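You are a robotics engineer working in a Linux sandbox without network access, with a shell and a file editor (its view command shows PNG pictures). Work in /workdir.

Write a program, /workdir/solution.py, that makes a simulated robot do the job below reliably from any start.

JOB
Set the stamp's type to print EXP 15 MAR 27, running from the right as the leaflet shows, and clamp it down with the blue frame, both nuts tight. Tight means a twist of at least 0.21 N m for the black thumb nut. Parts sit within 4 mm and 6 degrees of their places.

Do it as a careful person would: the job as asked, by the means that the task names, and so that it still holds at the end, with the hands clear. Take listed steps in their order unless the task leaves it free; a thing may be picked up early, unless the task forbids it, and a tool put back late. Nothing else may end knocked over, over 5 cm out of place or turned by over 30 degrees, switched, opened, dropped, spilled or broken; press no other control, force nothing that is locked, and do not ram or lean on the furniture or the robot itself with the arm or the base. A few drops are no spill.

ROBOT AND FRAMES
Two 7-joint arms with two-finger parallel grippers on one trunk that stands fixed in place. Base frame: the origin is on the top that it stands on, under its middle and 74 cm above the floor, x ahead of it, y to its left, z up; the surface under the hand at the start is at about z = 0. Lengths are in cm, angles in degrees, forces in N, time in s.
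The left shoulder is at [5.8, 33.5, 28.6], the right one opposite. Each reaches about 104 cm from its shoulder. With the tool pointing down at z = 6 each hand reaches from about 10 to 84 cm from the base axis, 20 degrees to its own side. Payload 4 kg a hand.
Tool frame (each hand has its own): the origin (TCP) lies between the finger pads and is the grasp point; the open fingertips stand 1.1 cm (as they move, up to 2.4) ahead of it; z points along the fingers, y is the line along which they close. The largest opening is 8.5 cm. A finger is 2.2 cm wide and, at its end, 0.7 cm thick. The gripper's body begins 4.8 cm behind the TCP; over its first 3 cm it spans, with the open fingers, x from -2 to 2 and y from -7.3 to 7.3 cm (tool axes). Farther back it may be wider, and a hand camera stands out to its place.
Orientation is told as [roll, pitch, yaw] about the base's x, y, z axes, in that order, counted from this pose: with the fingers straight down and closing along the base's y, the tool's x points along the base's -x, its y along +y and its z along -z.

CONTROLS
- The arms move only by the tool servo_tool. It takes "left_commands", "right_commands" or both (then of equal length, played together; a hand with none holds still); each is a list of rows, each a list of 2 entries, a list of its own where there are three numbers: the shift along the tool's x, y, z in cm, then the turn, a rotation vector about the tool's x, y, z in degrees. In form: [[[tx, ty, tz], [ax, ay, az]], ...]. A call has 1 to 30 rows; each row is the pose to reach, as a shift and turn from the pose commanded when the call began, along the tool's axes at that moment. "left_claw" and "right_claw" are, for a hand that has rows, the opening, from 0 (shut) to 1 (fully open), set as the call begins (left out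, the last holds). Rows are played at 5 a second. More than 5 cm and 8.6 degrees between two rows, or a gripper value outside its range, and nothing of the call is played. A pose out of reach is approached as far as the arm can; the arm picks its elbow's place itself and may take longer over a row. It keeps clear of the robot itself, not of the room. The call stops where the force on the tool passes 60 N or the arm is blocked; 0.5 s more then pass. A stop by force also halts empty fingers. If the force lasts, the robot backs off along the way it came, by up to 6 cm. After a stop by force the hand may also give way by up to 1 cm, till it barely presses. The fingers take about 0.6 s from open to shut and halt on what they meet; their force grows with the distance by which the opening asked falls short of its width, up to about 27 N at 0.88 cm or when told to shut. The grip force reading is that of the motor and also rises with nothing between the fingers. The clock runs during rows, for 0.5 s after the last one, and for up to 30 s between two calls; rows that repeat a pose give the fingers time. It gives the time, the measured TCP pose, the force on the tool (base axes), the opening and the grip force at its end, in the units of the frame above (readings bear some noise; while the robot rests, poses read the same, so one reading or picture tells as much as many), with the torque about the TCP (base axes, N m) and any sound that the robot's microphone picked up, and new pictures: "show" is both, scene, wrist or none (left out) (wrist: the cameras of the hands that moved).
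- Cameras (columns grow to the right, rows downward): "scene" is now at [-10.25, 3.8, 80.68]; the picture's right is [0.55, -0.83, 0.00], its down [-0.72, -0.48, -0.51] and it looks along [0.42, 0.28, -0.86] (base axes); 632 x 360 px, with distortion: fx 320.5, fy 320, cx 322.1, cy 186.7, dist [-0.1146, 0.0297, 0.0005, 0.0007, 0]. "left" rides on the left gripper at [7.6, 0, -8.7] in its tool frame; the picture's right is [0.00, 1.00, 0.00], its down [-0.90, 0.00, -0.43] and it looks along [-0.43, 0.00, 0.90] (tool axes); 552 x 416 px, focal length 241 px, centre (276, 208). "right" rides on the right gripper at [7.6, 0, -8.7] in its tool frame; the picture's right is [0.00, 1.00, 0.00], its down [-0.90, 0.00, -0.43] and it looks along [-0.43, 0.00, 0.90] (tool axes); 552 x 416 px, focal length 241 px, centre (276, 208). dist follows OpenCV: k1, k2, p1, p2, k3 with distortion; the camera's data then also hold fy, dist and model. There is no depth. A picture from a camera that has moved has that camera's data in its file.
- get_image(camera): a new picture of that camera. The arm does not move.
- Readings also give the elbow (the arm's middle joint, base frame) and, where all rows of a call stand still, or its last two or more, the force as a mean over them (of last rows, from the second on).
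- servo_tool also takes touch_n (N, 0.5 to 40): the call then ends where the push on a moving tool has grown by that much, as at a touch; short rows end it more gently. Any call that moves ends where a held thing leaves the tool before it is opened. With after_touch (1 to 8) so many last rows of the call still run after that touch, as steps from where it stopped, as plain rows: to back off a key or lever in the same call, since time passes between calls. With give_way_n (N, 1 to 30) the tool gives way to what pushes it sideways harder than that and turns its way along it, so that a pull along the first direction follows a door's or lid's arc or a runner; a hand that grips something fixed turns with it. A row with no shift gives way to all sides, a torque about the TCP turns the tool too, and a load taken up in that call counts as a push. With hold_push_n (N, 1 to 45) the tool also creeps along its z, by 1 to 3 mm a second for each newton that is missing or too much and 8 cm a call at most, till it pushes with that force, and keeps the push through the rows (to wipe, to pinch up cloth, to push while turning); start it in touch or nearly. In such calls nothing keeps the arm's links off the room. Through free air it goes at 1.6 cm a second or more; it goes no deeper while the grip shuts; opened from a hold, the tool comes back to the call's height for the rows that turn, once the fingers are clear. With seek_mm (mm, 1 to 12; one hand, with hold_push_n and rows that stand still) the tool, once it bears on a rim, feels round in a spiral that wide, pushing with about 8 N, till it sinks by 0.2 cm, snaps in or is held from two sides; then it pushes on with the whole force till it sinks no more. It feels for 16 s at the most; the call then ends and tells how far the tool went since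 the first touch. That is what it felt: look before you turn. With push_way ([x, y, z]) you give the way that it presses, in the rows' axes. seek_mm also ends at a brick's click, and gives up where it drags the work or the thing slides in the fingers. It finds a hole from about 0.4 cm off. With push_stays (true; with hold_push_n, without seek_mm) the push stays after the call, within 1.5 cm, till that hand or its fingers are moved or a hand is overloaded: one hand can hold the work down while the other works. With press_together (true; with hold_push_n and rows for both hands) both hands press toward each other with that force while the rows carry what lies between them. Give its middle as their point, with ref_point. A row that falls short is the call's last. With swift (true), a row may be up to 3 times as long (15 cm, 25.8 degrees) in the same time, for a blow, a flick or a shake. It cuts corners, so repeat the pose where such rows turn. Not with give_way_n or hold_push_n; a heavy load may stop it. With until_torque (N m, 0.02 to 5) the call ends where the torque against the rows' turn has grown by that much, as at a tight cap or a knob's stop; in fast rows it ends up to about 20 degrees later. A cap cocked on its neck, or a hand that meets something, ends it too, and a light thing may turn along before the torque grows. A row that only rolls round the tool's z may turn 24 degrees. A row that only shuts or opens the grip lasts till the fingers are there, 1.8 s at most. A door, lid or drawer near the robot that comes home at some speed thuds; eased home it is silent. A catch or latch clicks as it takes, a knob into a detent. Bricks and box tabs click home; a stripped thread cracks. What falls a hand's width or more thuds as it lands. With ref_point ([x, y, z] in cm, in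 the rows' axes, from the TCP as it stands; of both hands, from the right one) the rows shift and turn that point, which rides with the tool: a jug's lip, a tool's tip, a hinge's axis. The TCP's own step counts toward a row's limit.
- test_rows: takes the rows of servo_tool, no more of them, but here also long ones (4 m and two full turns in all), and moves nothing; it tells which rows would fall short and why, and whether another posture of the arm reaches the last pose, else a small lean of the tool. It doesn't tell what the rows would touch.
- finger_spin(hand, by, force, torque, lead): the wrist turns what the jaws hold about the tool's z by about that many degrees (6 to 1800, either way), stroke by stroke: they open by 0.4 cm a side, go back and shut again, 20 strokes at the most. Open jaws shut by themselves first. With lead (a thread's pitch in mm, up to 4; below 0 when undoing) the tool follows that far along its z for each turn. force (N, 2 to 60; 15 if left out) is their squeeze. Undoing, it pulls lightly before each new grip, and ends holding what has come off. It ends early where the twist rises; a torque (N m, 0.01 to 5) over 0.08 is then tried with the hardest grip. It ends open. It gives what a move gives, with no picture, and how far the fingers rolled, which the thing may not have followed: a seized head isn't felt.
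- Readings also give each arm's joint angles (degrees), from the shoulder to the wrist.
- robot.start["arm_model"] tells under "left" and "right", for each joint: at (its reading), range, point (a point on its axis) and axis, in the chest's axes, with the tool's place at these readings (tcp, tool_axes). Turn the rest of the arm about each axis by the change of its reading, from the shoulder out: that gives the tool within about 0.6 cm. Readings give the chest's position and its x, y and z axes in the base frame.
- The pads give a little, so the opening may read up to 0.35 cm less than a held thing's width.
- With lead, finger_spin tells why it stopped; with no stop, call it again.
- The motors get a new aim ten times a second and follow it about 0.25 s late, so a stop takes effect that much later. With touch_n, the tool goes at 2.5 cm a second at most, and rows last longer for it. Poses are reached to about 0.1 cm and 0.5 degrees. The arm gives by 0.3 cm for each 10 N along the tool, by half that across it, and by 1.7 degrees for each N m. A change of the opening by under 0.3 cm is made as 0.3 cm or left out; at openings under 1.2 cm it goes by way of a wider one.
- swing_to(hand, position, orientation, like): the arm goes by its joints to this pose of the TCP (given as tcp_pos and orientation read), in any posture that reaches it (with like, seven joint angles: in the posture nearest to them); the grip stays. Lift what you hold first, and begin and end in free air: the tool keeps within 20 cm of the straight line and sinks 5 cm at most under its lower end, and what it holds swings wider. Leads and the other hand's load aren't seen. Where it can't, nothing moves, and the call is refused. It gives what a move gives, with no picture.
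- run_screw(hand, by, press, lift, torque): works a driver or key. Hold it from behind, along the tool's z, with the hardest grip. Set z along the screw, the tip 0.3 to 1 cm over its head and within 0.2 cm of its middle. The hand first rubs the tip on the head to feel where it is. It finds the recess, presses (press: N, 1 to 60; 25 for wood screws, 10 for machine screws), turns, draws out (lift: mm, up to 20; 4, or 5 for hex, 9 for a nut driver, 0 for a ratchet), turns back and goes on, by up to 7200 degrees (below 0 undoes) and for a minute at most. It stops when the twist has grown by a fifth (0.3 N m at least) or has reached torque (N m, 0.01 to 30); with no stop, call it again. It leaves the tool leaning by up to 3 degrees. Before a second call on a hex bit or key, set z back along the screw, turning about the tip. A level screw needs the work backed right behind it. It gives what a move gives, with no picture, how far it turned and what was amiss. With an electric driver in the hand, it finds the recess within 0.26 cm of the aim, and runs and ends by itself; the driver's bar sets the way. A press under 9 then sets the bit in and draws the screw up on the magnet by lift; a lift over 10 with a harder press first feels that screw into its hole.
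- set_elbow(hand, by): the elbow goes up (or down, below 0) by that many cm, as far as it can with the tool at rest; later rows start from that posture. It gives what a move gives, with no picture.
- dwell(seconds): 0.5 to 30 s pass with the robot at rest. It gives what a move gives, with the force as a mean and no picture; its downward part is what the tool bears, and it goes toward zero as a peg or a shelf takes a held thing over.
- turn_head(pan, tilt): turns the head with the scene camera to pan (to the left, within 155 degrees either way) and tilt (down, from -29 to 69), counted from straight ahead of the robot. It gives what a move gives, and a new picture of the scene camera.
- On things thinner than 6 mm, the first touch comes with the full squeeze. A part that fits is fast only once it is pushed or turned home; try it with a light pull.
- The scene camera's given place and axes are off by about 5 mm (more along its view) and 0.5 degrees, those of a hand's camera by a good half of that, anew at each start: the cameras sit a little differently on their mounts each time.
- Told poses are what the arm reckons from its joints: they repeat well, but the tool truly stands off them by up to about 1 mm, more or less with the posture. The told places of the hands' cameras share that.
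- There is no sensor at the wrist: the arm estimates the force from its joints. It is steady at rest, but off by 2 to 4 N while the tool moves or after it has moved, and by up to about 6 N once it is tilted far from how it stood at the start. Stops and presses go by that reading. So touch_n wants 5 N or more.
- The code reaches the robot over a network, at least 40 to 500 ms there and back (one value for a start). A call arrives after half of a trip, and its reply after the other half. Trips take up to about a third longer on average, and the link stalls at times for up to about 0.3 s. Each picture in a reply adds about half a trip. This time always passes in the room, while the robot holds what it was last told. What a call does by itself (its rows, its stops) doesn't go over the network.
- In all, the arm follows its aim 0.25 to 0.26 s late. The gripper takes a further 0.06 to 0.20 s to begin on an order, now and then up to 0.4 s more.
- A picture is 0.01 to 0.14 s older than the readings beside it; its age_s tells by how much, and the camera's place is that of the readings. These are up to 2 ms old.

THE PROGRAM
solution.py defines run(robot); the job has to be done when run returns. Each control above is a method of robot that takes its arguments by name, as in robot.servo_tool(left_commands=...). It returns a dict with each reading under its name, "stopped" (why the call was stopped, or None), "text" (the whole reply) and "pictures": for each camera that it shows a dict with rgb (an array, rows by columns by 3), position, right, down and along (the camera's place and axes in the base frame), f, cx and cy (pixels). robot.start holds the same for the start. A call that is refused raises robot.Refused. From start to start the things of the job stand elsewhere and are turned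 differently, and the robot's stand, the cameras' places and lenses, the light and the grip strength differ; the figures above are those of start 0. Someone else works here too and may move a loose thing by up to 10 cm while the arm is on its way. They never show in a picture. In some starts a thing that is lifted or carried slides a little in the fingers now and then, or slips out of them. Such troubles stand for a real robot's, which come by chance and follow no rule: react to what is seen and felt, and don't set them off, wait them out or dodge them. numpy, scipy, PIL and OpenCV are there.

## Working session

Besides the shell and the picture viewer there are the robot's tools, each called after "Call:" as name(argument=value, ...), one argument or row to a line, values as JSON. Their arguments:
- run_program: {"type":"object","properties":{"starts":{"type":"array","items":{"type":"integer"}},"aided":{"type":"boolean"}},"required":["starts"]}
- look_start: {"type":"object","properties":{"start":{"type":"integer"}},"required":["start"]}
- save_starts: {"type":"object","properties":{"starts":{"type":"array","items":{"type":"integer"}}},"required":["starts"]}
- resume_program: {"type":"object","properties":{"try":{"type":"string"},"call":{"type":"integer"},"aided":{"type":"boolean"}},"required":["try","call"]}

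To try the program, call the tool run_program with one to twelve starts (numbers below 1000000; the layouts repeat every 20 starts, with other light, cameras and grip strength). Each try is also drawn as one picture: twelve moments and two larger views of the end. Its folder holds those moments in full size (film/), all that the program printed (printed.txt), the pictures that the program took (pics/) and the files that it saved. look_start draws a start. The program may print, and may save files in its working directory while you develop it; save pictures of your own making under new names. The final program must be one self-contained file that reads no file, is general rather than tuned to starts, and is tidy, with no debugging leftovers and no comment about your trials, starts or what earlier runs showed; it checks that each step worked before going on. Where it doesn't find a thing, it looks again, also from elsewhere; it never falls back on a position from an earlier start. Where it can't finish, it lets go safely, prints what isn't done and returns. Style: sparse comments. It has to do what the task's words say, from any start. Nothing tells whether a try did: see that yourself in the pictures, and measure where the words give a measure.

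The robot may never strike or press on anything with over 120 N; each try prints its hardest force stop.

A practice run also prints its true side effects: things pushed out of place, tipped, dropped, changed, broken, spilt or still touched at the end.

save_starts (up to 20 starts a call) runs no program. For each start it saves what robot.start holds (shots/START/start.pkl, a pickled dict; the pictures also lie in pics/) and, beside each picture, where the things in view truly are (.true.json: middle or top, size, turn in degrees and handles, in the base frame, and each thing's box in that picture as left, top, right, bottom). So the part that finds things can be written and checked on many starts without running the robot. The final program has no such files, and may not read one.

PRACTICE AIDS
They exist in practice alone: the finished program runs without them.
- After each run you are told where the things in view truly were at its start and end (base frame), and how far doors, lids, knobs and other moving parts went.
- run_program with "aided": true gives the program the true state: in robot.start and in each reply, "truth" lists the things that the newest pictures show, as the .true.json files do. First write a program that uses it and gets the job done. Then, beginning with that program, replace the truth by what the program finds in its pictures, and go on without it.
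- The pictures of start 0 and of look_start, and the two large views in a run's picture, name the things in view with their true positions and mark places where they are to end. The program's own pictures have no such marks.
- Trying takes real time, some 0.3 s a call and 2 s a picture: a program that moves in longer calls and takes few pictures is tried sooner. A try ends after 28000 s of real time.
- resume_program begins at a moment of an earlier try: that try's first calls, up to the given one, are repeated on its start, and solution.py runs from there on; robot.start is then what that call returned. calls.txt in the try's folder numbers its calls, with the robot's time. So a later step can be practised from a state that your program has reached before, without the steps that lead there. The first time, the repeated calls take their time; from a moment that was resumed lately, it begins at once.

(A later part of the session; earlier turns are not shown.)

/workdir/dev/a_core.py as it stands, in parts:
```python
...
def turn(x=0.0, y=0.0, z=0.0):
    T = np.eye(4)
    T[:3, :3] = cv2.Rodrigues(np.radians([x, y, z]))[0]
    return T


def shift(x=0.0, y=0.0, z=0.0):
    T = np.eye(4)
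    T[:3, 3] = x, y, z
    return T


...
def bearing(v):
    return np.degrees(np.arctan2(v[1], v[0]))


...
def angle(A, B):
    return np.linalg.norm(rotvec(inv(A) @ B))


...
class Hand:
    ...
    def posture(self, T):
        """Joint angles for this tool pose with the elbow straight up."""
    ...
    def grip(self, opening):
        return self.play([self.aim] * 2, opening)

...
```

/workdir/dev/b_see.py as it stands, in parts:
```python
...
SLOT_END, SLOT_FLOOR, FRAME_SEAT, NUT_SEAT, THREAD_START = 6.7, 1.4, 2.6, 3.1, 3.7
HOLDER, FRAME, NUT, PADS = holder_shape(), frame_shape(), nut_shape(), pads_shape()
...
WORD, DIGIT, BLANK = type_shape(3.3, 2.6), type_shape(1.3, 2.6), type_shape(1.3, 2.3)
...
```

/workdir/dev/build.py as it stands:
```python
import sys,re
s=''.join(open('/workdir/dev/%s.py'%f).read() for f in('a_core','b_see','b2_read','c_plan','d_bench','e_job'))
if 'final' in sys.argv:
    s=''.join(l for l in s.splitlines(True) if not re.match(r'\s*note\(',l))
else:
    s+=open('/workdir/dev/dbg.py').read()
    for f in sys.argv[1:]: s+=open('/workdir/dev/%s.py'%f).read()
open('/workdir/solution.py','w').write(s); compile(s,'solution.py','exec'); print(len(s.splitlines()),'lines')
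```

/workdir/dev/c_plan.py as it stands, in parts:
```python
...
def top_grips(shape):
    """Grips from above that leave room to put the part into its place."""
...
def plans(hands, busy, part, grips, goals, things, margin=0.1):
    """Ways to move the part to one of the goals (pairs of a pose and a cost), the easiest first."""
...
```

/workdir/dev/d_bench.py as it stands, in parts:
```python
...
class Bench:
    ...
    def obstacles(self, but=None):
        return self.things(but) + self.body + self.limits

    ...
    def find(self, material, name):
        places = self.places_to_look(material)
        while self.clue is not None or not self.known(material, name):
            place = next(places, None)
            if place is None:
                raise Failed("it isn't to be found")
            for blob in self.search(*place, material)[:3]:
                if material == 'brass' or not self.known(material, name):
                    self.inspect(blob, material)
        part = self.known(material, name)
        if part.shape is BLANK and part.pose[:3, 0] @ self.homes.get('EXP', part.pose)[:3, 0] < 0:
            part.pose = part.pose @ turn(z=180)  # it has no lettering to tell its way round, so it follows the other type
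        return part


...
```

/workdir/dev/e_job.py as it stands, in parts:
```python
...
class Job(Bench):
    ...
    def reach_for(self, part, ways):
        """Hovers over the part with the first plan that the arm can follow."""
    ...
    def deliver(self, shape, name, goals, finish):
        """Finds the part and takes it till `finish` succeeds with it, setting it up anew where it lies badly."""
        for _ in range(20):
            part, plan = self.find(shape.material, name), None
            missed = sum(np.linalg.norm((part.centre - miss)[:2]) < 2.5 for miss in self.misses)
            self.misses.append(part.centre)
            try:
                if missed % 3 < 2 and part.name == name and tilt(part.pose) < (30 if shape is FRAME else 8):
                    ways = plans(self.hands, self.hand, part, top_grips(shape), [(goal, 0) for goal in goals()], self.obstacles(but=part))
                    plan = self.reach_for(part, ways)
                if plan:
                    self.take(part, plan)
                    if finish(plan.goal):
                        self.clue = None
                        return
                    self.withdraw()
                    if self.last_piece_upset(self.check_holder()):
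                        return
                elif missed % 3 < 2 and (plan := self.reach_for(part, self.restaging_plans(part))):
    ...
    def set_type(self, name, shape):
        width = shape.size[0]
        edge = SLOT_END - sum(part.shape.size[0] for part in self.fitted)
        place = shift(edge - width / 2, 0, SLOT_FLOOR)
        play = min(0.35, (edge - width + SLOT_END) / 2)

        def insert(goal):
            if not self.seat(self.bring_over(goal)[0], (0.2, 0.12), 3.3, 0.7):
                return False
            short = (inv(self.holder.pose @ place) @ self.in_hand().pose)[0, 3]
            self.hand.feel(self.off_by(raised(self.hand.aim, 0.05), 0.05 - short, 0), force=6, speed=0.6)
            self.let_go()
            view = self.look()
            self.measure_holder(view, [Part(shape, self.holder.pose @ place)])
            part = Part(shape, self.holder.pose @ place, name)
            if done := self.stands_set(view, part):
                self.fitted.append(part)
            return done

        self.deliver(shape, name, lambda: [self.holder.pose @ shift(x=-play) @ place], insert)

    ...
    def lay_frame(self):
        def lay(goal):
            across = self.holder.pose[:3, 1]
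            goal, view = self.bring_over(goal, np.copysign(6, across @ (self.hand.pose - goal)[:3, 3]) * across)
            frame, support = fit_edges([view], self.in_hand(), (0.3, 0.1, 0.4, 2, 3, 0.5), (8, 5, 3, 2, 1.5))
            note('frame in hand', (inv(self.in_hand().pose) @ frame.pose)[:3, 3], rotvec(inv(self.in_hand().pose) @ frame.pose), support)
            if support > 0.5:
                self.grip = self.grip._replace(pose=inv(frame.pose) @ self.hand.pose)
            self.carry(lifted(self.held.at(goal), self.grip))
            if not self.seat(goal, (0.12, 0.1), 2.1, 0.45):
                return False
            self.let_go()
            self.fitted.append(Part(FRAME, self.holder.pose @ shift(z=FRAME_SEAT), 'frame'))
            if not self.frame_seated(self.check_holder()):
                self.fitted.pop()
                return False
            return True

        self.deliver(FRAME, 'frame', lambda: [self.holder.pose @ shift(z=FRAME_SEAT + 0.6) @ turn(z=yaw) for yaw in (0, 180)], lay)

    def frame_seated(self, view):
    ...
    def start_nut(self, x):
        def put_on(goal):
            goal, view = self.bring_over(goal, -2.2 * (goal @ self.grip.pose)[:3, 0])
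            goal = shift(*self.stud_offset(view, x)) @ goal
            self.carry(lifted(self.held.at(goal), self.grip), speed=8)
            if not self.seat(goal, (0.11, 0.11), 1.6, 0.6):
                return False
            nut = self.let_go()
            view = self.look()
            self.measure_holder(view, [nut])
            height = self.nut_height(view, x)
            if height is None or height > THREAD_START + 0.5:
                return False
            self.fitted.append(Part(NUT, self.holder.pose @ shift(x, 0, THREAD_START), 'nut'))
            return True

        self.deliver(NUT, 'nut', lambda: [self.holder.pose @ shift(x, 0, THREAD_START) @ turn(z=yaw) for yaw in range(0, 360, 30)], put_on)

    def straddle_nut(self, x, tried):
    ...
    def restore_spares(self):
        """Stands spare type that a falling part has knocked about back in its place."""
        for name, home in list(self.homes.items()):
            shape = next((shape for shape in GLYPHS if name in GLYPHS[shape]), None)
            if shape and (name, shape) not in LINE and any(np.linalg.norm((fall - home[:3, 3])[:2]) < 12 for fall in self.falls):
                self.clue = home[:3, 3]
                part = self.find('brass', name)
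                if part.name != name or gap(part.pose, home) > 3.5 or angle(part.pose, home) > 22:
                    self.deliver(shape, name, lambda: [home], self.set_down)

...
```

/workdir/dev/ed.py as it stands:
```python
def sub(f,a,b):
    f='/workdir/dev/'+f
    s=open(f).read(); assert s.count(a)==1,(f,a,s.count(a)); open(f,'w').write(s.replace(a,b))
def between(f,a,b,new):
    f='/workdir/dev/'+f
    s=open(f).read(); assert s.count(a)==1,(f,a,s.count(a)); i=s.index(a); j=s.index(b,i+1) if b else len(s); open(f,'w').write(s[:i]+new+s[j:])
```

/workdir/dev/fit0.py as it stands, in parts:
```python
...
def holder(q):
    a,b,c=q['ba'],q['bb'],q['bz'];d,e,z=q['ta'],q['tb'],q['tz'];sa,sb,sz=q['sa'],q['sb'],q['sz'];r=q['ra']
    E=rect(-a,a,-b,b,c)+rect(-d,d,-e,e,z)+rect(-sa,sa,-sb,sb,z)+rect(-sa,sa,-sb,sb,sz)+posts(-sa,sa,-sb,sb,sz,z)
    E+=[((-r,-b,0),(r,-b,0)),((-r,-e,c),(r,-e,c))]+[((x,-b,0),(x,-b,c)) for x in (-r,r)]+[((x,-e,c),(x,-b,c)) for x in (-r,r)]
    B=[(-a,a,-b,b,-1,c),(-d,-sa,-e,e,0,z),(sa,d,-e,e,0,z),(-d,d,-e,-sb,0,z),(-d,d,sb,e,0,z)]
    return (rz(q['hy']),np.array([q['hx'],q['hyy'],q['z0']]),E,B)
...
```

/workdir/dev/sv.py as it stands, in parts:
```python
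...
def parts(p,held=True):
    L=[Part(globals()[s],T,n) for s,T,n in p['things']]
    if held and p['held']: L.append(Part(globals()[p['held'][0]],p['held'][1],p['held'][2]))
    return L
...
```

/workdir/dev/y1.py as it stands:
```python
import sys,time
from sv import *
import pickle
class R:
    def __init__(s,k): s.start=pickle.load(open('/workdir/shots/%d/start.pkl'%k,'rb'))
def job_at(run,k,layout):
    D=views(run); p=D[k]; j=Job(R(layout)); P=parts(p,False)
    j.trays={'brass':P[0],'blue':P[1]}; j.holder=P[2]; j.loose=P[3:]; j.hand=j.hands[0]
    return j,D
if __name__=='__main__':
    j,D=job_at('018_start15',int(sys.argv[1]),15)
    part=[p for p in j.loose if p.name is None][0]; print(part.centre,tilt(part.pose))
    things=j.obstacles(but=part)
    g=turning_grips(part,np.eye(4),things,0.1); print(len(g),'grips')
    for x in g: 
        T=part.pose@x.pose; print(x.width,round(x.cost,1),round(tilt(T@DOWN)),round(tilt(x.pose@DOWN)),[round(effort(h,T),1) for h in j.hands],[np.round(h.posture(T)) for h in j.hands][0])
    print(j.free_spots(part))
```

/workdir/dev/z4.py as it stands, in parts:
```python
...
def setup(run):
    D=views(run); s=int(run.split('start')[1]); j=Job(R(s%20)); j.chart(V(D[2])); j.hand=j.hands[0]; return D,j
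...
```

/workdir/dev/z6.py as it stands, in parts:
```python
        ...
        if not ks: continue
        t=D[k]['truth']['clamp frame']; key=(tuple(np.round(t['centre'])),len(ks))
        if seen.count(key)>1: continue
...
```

```bash
cd /workdir/dev; python sm.py 029; python mg.py 029
```

```text
029_start400  real 901 hold 0.59 conf 0.89 {'7': 2} EXP:insp0.99 EXP:#19BLOCK blank:lean12/12 1:lean9/9 5:lean21/21 2:REFUSED 2:lean12/12 left nut:insp0.94 left nut:lean3/3
029_start401  real 934 hold 0.64 conf 0.79 {'1': 2, 'left nut': 2} 1:SLIP[25 -5 7] 1:mishap 1:insp1.01 1:lean42/60 left nut:lean3/3
029_start404  real 873 hold 0.52 conf 0.97 {} 
029_start405  real 873 hold 0.59 conf 1.03 {} 
029_start406  real 862 hold 0.66 conf 0.89 {} 5:lean6/6 T-right nut:short T-left nut:short
029_start408  real 889 hold 0.66 conf 0.99 {} EXP:insp1.17 left nut:insp0.99
029_start410  real 866 hold 0.58 conf 0.98 {} EXP:SLIP[32 21 7] EXP:mishap
029_start413  real 960 hold 0.66 conf 0.01 {} blank:lean15/15 5:lean24/24 2:lean6/6 7:lean9/9 right nut:mishap right nut:lean18/18
029_start415  real 935 hold 0.65 conf 0.97 {'blank': 2, '5': 2} blank:lean8/8 5:lean30/30 7:lean6/6 frame:lean3/3 right nut:lean3/3
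029_start417  real 874 hold 0.64 conf 1.01 {} 5:lean6/6 7:lean3/3
029_start418  real 950 hold 0.47 conf 0.06 {} blank:mishap
029_start419  real 909 hold 0.59 conf 0.98 {'right nut': 2} EXP:insp1.14 T-left nut:short
confirm>0.7 blank          n27   med 1.05 low: 0.06(029_418) 0.89(029_400) 0.89(029_406) 0.96(029_413)
confirm>0.7 frame          n12   med 1.19 low: 1.12(029_413) 1.15(029_415) 1.17(029_405) 1.17(029_406)
confirm>0.7 nut            n26   med 1.07 low: 0.01(029_413) 0.93(029_413) 0.95(029_400) 0.97(029_404)
confirm>0.7 type           n88   med 1.18 low: 1.02(029_418) 1.03(029_418) 1.07(029_413) 1.08(029_410)
found>0.55                 n12   med 0.84 low: 0.79(029_413) 0.79(029_418) 0.81(029_400) 0.82(029_419)
holder>0.45 checking       n12   med 0.66 low: 0.47(029_418) 0.59(029_419) 0.64(029_400) 0.64(029_405)
holder>0.45 laying         n24   med 0.80 low: 0.51(029_418) 0.60(029_410) 0.63(029_419) 0.65(029_405)
holder>0.45 putting        n48   med 0.73 low: 0.52(029_404) 0.53(029_418) 0.57(029_418) 0.58(029_410)
holder>0.45 tightening     n48   med 0.70 low: 0.49(029_418) 0.50(029_418) 0.57(029_418) 0.58(029_410)
holder>0.45 type           n164  med 0.79 low: 0.66(029_415) 0.68(029_415) 0.68(029_415) 0.69(029_415)
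inhand>0.5                 n12   med 0.73 low: 0.59(029_410) 0.65(029_418) 0.66(029_419) 0.68(029_400)
nut high>-4.2              n48   med -3.68 low: -3.93(029_417) -3.86(029_408) -3.85(029_406) -3.85(029_417)
nut low>-3.5               n24   med -3.13 low: -3.37(029_417) -3.27(029_401) -3.26(029_408) -3.26(029_419)
nuth>0.65 putting          n24   med 1.11 low: 1.05(029_404) 1.06(029_400) 1.06(029_400) 1.07(029_404)
nuth>0.65 tightening       n48   med 1.11 low: 1.01(029_400) 1.01(029_408) 1.03(029_413) 1.04(029_410)
read blank                 n12   med 0.72 low: 0.61(029_415:blank/blank) 0.61(029_417:blank/blank) 0.67(029_418:blank/blank) 0.68(029_401:blank/blank)
read type                  n72   med 0.85 low: 0.69(029_404:MAR/MAR) 0.69(029_413:2/2) 0.71(029_417:5/5) 0.72(029_417:MAR/MAR)
seat lead>-0.02 checking   n12   med 0.04 low: 0.03(029_410) 0.03(029_413) 0.03(029_400) 0.03(029_419)
seat lead>-0.02 laying     n12   med 0.06 low: 0.04(029_400) 0.05(029_401) 0.05(029_408) 0.05(029_410)
seat>0.65 checking         n12   med 0.88 low: 0.79(029_400) 0.82(029_410) 0.84(029_413) 0.85(029_419)
seat>0.65 laying           n12   med 0.90 low: 0.86(029_400) 0.87(029_415) 0.88(029_410) 0.89(029_408)
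stud>0.42                  n24   med 0.83 low: 0.78(029_400) 0.78(029_404) 0.78(029_410) 0.79(029_404)
```

View /workdir/runs/029_start404/film.png

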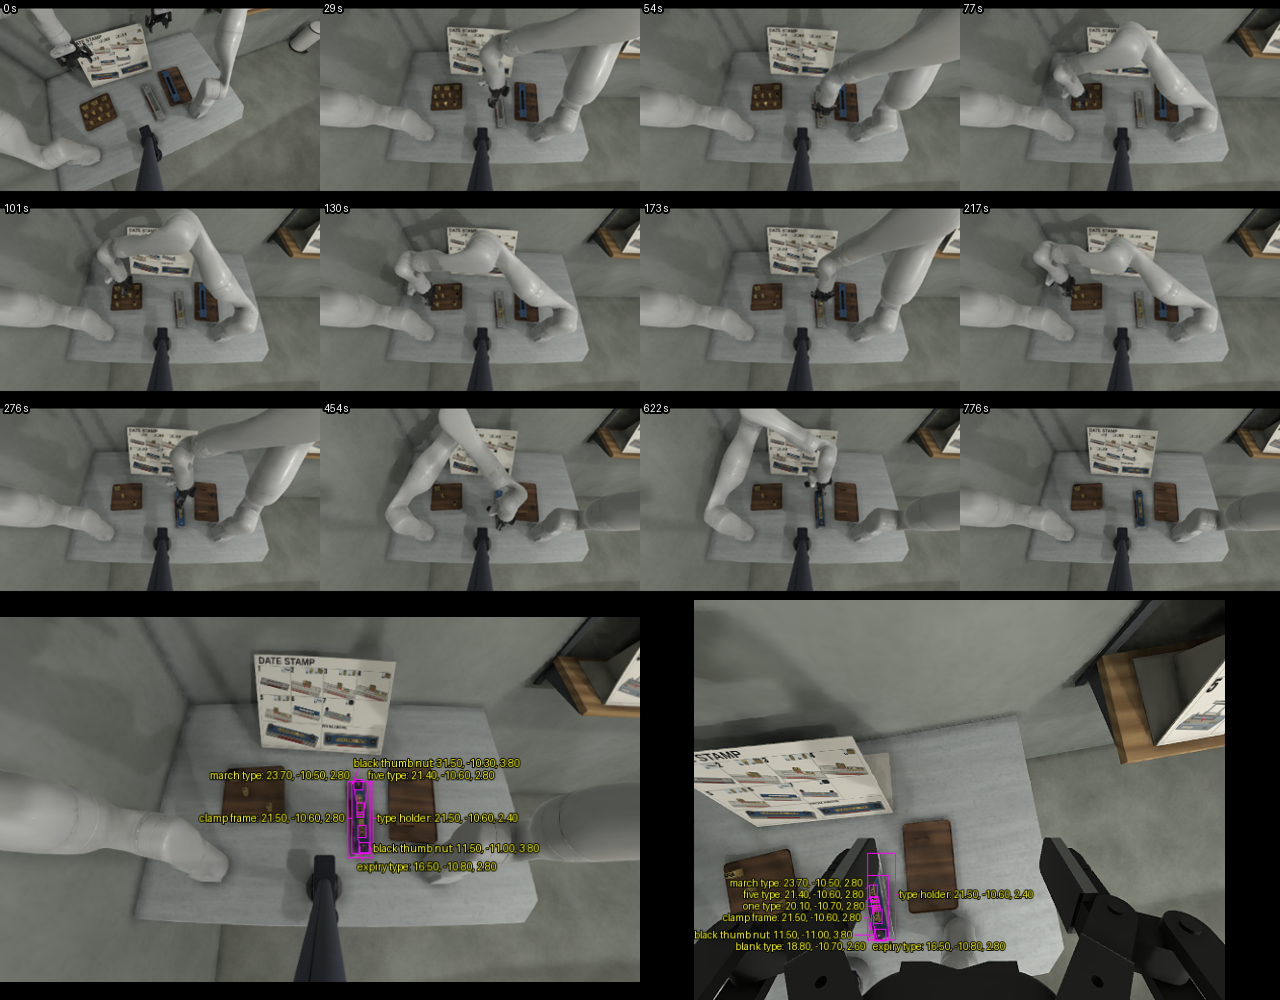

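```bash
cd /workdir/runs; grep -n -B6 -A6 "^#19 " 029_start400/log.txt | cut -c1-330; echo; grep -n -B3 -A4 REFUSED 029_start400/log.txt | cut -c1-330; echo; grep -n -B5 -A8 "mishap" 029_start413/log.txt 029_start418/log.txt | cut -c14-200
```

```text
43-#14 35s servo r [21.32, 35.75, 10.27] [0.0, 10.0, -90.3] F[1.6, 0.6, -0.4] o8.51 J[73, 58, -8, 52, 5, 61, 10] E[17, 1, 51] _claw=1.0   
44-#15 36s servo r [21.33, 35.79, 10.32] [0.0, 10.0, -90.3] F[1.8, 0.6, -0.3] o8.51 J[73, 58, -8, 51, 5, 61, 10] E[17, 1, 51]  LOOK5  
45-#17 38s servo r [27.41, 39.73, 11.02] [-0.2, 9.9, -90.3] F[-0.3, 0.3, 0.5] o8.51 J[71, 70, -8, 24, 5, 77, 16] E[20, 4, 43]    
46-#18 38s servo r [27.37, 39.72, 10.93] [-0.2, 9.9, -90.3] F[-0.1, 0.1, 0.4] o8.51 J[71, 70, -8, 24, 5, 77, 16] E[20, 4, 43]  LOOK6  
47-  * inspect 2 (blank [21.22 41.32 1.75] -89.62 0.00) 0.99
48-  * plan EXP left lean 0.00 0.00 width 1.60 4.40 cost 0
49:#19 41s servo r [27.35, 39.6, 19.1] [0.0, 10.2, -90.3] F[-0.8, -0.2, 0.0] o8.51 J[72, 72, -6, 2, 3, 95, 17] E[19, 5, 41]    ['right hand out of reach, approached as far as the arm can: row 3 (row 3: joint 4 at its end (1 is at the shoulder); short by 0.9 cm and 0.0 degrees)']
50-#20 46s swing r [37.5, -38.55, 61.56] [0.0, 30.0, 170.0] F[1.6, 0.0, -0.8] o8.51 J[-10, -12, 0, 66, 0, 96, 0] E[-3, -32, 70]    
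51-#21 53s swing l [32.78, 41.28, 20.01] [-0.1, -0.2, 89.9] F[-0.1, 0.1, 1.0] o8.51 J[-17, 4, 0, 124, 0, 51, 107] E[9, 35, 70]    
52-#23 55s servo l [32.79, 41.25, 8.68] [0.2, 0.3, 89.9] F[-0.4, 0.6, 0.4] o4.45 J[-18, 20, -1, 134, 0, 26, 108] E[20, 38, 68] _claw=0.52   
53-#25 55s servo l [32.77, 41.24, 8.7] [0.1, 0.2, 89.9] F[-0.7, 0.5, 0.5] o4.45 J[-18, 20, 0, 134, 0, 26, 108] E[20, 38, 68]  LOOK7  
54-  * confirm EXP EXP [32.78 41.31 1.90] [-0.02 0.02 0.00] 0.04 1.21
55-#26 57s servo l [32.8, 41.24, 7.1] [0.2, 0.2, 89.9] F[0.7, -0.2, 1.5] o4.45 J[-18, 23, -1, 135, 0, 22, 107] E[22, 39, 67]    

211-  * plan 2 right lean 0.00 0.00 width 1.60 4.40 cost 0
212-#121 201s servo l [24.9, 18.0, 20.02] [0.2, -0.2, 89.9] F[-2.3, -0.4, -1.1] o3.19 J[42, 0, 4, 129, 0, 52, 52] E[6, 34, 71]    
213-#122 204s swing l [37.47, 27.42, 61.6] [0.1, 30.1, 170.1] F[-0.9, -0.4, 0.4] o3.25 J[12, -12, 1, 66, 0, 96, 0] E[-3, 35, 70]    
214:#123 swing_to REFUSED it found no way there; nothing moved
215-  * plan 2 right lean 12.00 12.00 width 1.60 4.40 cost 12
216-#124 209s swing r [26.99, 34.48, 19.97] [-0.2, 12.1, -89.9] F[0.2, -1.0, 0.4] o3.19 J[70, 53, -3, 45, -2, 71, 19] E[18, -2, 54]    
217-#126 210s servo r [27.07, 34.48, 8.7] [0.4, 11.9, -89.8] F[-0.1, 0.7, 0.2] o4.40 J[70, 58, -1, 55, -3, 56, 20] E[18, 0, 51] _claw=0.52   
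218-#128 211s servo r [27.07, 34.48, 8.7] [0.4, 11.9, -89.8] F[-0.1, 0.7, 0.2] o4.40 J[70, 58, -1, 55, -3, 56, 20] E[18, 0, 51]  LOOK22  

log.txt-336-  T nut1 [27.8, -11.7, 1.3] -168.0 0
log.txt-337-#195 399s servo l [19.02, -13.66, 8.7] [0.0, 0.1, 89.5] F[1.3, -1.7, 1.7] o5.60 J[59, 41, -24, 96, 21, 48, -2] E[20, 10, 61]  LOOK31  
log.txt-338-  T nut1 [27.0, -7.5, 1.3] -173.0 0
log.txt-339-  T nut1 [27.8, -11.7, 1.3] -168.0 0
log.txt-340-  * confirm nut nut [18.96 -13.62 1.30] [-0.13 0.02 0.00] 0.00 0.01
log.txt:341:  * mishap
log.txt-342-  T nut1 [27.0, -7.5, 1.3] -173.0 0
log.txt-343-  T nut1 [27.8, -11.7, 1.3] -168.0 0
log.txt-344-#197 403s servo l [18.6, -12.87, 15.66] [0.3, -10.1, 119.8] F[0.9, 0.6, -0.9] o8.48 J[62, 39, -19, 82, 9, 70, -21] E[19, 10, 61] _claw=1.0   
log.txt-345-  T nut1 [27.0, -7.5, 1.3] -173.0 0
log.txt-346-  T nut1 [27.8, -11.7, 1.3] -168.0 0
log.txt-347-#198 404s servo l [18.6, -12.87, 15.64] [0.3, -10.1, 119.8] F[0.9, 0.6, -0.7] o8.48 J[62, 39, -19, 82, 9, 70, -21] E[19, 10, 61]  LOOK32  
log.txt-348-  T nut1 [27.0, -7.5, 1.3] -173.0 0
log.txt-349-  T nut1 [27.8, -11.7, 1.3] -168.0 0

log.txt-78-#35 75s swing r [21.2, 21.92, 20.0] [0.2, 0.0, -87.6] F[0.1, 2.3, 1.1] o8.52 J[74, 40, -2, 68, 1, 72, 17] E[14, -7, 61]    
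log.txt-79-#37 76s servo r [21.19, 21.91, 8.72] [-0.3, 0.1, -87.7] F[1.1, 1.8, -1.3] o4.44 J[73, 47, -2, 77, 2, 56, 17] E[16, -4, 57] _claw=0.52   
log.txt-80-  T blank type [22.0, 18.4, 1.8] -101.0 0
log.txt-81-#39 77s servo r [21.2, 21.92, 8.76] [-0.3, 0.1, -87.7] F[0.9, 1.7, -1.4] o4.44 J[73, 47, -2, 77, 2, 56, 17] E[16, -4, 57]  LOOK8  
log.txt-82-  * confirm blank blank [21.40 21.10 1.75] [0.16 -0.21 0.00] 8.24 0.06
log.txt:83:  * mishap
log.txt-84-#41 80s servo r [20.77, 20.62, 15.66] [-0.2, -10.1, -120.2] F[-0.5, 1.2, 0.0] o8.52 J[76, 48, 6, 62, -7, 80, -10] E[14, -3, 57] _claw=1.0   
log.txt-85-#42 81s servo r [20.78, 20.6, 15.64] [-0.2, -10.1, -120.1] F[-0.2, 1.2, -0.3] o8.52 J[76, 48, 6, 62, -7, 80, -10] E[14, -3, 57]  LOOK9  
log.txt-86-  * tray brass [26.94 21.44 0.60] 89.97 0.96
log.txt-87-  * confirm MAR MAR [32.77 14.93 1.90] [-0.03 0.00 0.00] 0.04 1.13
log.txt-88-  * confirm 1 1 [26.97 18.91 1.90] [-0.01 0.01 0.00] 3.80 1.28
log.txt-89-  * confirm 2 2 [26.98 14.10 1.90] [0.00 -0.02 0.00] 5.65 1.02
log.txt-90-  * confirm 4 4 [26.93 23.70 1.90] [-0.07 0.00 0.00] 0.22 1.24
log.txt-91-  * confirm 8 8 [21.17 15.81 1.90] [-0.02 -0.03 0.00] 3.21 1.03
```

```bash
cd /workdir/dev; cp d_bench.py /tmp/d_bench.v5; cp e_job.py /tmp/e_job.v5; python - <<'E'
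from ed import *
sub('d_bench.py',"""        if part.shape is BLANK and part.pose[:3, 0] @ self.homes.get('EXP', part.pose)[:3, 0] < 0:
            part.pose = part.pose @ turn(z=180)  # it has no lettering to tell its way round, so it follows the other type
""","""        # The blank and the frame look the same from both ends, so they take their way round from their neighbours.
        neighbour = {BLANK: self.homes.get('EXP'), FRAME: self.trays['blue'].pose}.get(part.shape)
        if neighbour is not None and part.pose[:3, 0] @ neighbour[:3, 0] < 0:
            part.pose = part.pose @ turn(z=180)
""")
sub('e_job.py',"""                    ways = plans(self.hands, self.hand, part, top_grips(shape), [(goal, 0) for goal in goals()], self.obstacles(but=part))
                    plan = self.reach_for(part, ways)
""","""                    plan = self.reach_for(part, plans(self.hands, self.hand, part, top_grips(shape), goals(), self.obstacles(but=part)))
""")
sub('e_job.py',"lambda: [self.holder.pose @ shift(x=-play) @ place]","lambda: [(self.holder.pose @ shift(x=-play) @ place, 0)]")
sub('e_job.py',"""        self.deliver(FRAME, 'frame', lambda: [self.holder.pose @ shift(z=FRAME_SEAT + 0.6) @ turn(z=yaw) for yaw in (0, 180)], lay)
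""","""        place = shift(z=FRAME_SEAT + 0.6)
        self.deliver(FRAME, 'frame', lambda: [(self.holder.pose @ place, 0), (self.holder.pose @ place @ turn(z=180), 10)], lay)
""")
sub('e_job.py',"""        self.deliver(NUT, 'nut', lambda: [self.holder.pose @ shift(x, 0, THREAD_START) @ turn(z=yaw) for yaw in range(0, 360, 30)], put_on)
""","""        place = shift(x, 0, THREAD_START)
        self.deliver(NUT, 'nut', lambda: [(self.holder.pose @ place @ turn(z=yaw), 0) for yaw in range(0, 360, 30)], put_on)
""")
sub('e_job.py',"lambda: [home], self.set_down","lambda: [(home, 0)], self.set_down")
E
cat > z26.py <<'E'
from z4 import *
for d in sorted(glob.glob('/workdir/runs/02[79]_*')):
    run=d.split('/')[-1]; D,j=setup(run)
    ks=[k for k,p in enumerate(D) if p.get('held') and p['held'][2]=='frame']
    if not ks: continue
    k=ks[0]-1; P=parts(D[k],False); j.trays={'brass':P[0],'blue':P[1]}; j.holder=P[2]; j.fitted=P[3:10]; j.loose=P[10:]
    part=j.find('blue','frame'); t=D[k]['truth']['clamp frame']
    out=[]
    for extra in (0,10):
        place=shift(z=FRAME_SEAT+.6)
        p=next(plans(j.hands,j.hands[0],part,top_grips(FRAME),[(j.holder.pose@place,0),(j.holder.pose@place@turn(z=180),extra)],j.obstacles(but=part)))
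        q0=p.hand.posture(part.pose@p.grip.pose); q1=p.hand.posture(p.goal@p.grip.pose)
        out.append('%s flip%d cost%.0f roll %.0f->%.0f pitch %.0f->%.0f'%(p.hand.name[0],angle(p.goal,j.holder.pose)>90,p.grip.cost,q0[6],q1[6],q0[5],q1[5]))
    print(run,'est %.0f true %.0f holder %.0f |'%(bearing(part.pose[:,0]),t['yaw'],bearing(j.holder.pose[:,0])),' | '.join(out))
E
python z26.py
```

```text
027_start302 est -0 true 0 holder -90 | l flip0 cost0 roll -69->35 pitch 44->23 | l flip0 cost0 roll -69->35 pitch 44->23
027_start303 est 7 true 7 holder -90 | l flip0 cost0 roll -79->35 pitch 42->23 | l flip0 cost0 roll -79->35 pitch 42->23
027_start307 est -2 true -2 holder -90 | l flip0 cost0 roll -70->35 pitch 43->23 | l flip0 cost0 roll -70->35 pitch 43->23
027_start309 est -1 true -1 holder -90 | l flip0 cost0 roll -69->27 pitch 59->33 | l flip0 cost0 roll -69->27 pitch 59->33
027_start312 est 12 true 12 holder -90 | l flip0 cost0 roll -81->35 pitch 45->23 | l flip0 cost0 roll -81->35 pitch 45->23
027_start314 est -2 true -2 holder -90 | l flip0 cost0 roll -69->27 pitch 59->32 | l flip0 cost0 roll -69->27 pitch 59->32
027_start316 est -5 true -5 holder -90 | l flip0 cost4 roll -72->24 pitch 78->39 | l flip0 cost4 roll -72->24 pitch 78->39
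029_start400 est -13 true -13 holder -90 | l flip0 cost0 roll -52->48 pitch 32->14 | l flip0 cost0 roll -52->48 pitch 32->14
029_start401 est 2 true 1 holder -90 | l flip0 cost0 roll -72->27 pitch 60->33 | l flip0 cost0 roll -72->27 pitch 60->33
029_start404 est -4 true -5 holder -178 | l flip1 cost0 roll -65->-73 pitch 58->38 | l flip0 cost0 roll -65->107 pitch 58->38
029_start405 est -0 true 0 holder 170 | l flip1 cost0 roll -71->-59 pitch 59->43 | l flip0 cost0 roll 109->-59 pitch 59->43
029_start406 est 4 true 4 holder -90 | l flip0 cost0 roll -73->35 pitch 43->23 | l flip0 cost0 roll -73->35 pitch 43->23
029_start408 est 5 true 5 holder -90 | l flip0 cost0 roll -75->27 pitch 60->33 | l flip0 cost0 roll -75->27 pitch 60->33
029_start410 est 4 true 4 holder -90 | l flip0 cost0 roll -74->27 pitch 58->33 | l flip0 cost0 roll -74->27 pitch 58->33
029_start413 est 13 true 12 holder -90 | l flip0 cost0 roll -80->48 pitch 31->14 | l flip0 cost0 roll -80->48 pitch 31->14
029_start415 est 2 true 2 holder -171 | l flip1 cost0 roll -73->-75 pitch 43->30 | l flip0 cost0 roll -73->105 pitch 43->30
029_start417 est -9 true -9 holder -90 | l flip0 cost0 roll -60->35 pitch 43->23 | l flip0 cost0 roll -60->35 pitch 43->23
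029_start418 est 7 true 7 holder -4 | l flip0 cost0 roll -77->-65 pitch 58->39 | l flip0 cost0 roll -77->-65 pitch 58->39
029_start419 est 6 true 6 holder -90 | l flip0 cost0 roll -77->27 pitch 59->32 | l flip0 cost0 roll -77->27 pitch 59->32
```

```bash
cd /workdir/dev; python build.py
```

```text
1958 lines
```

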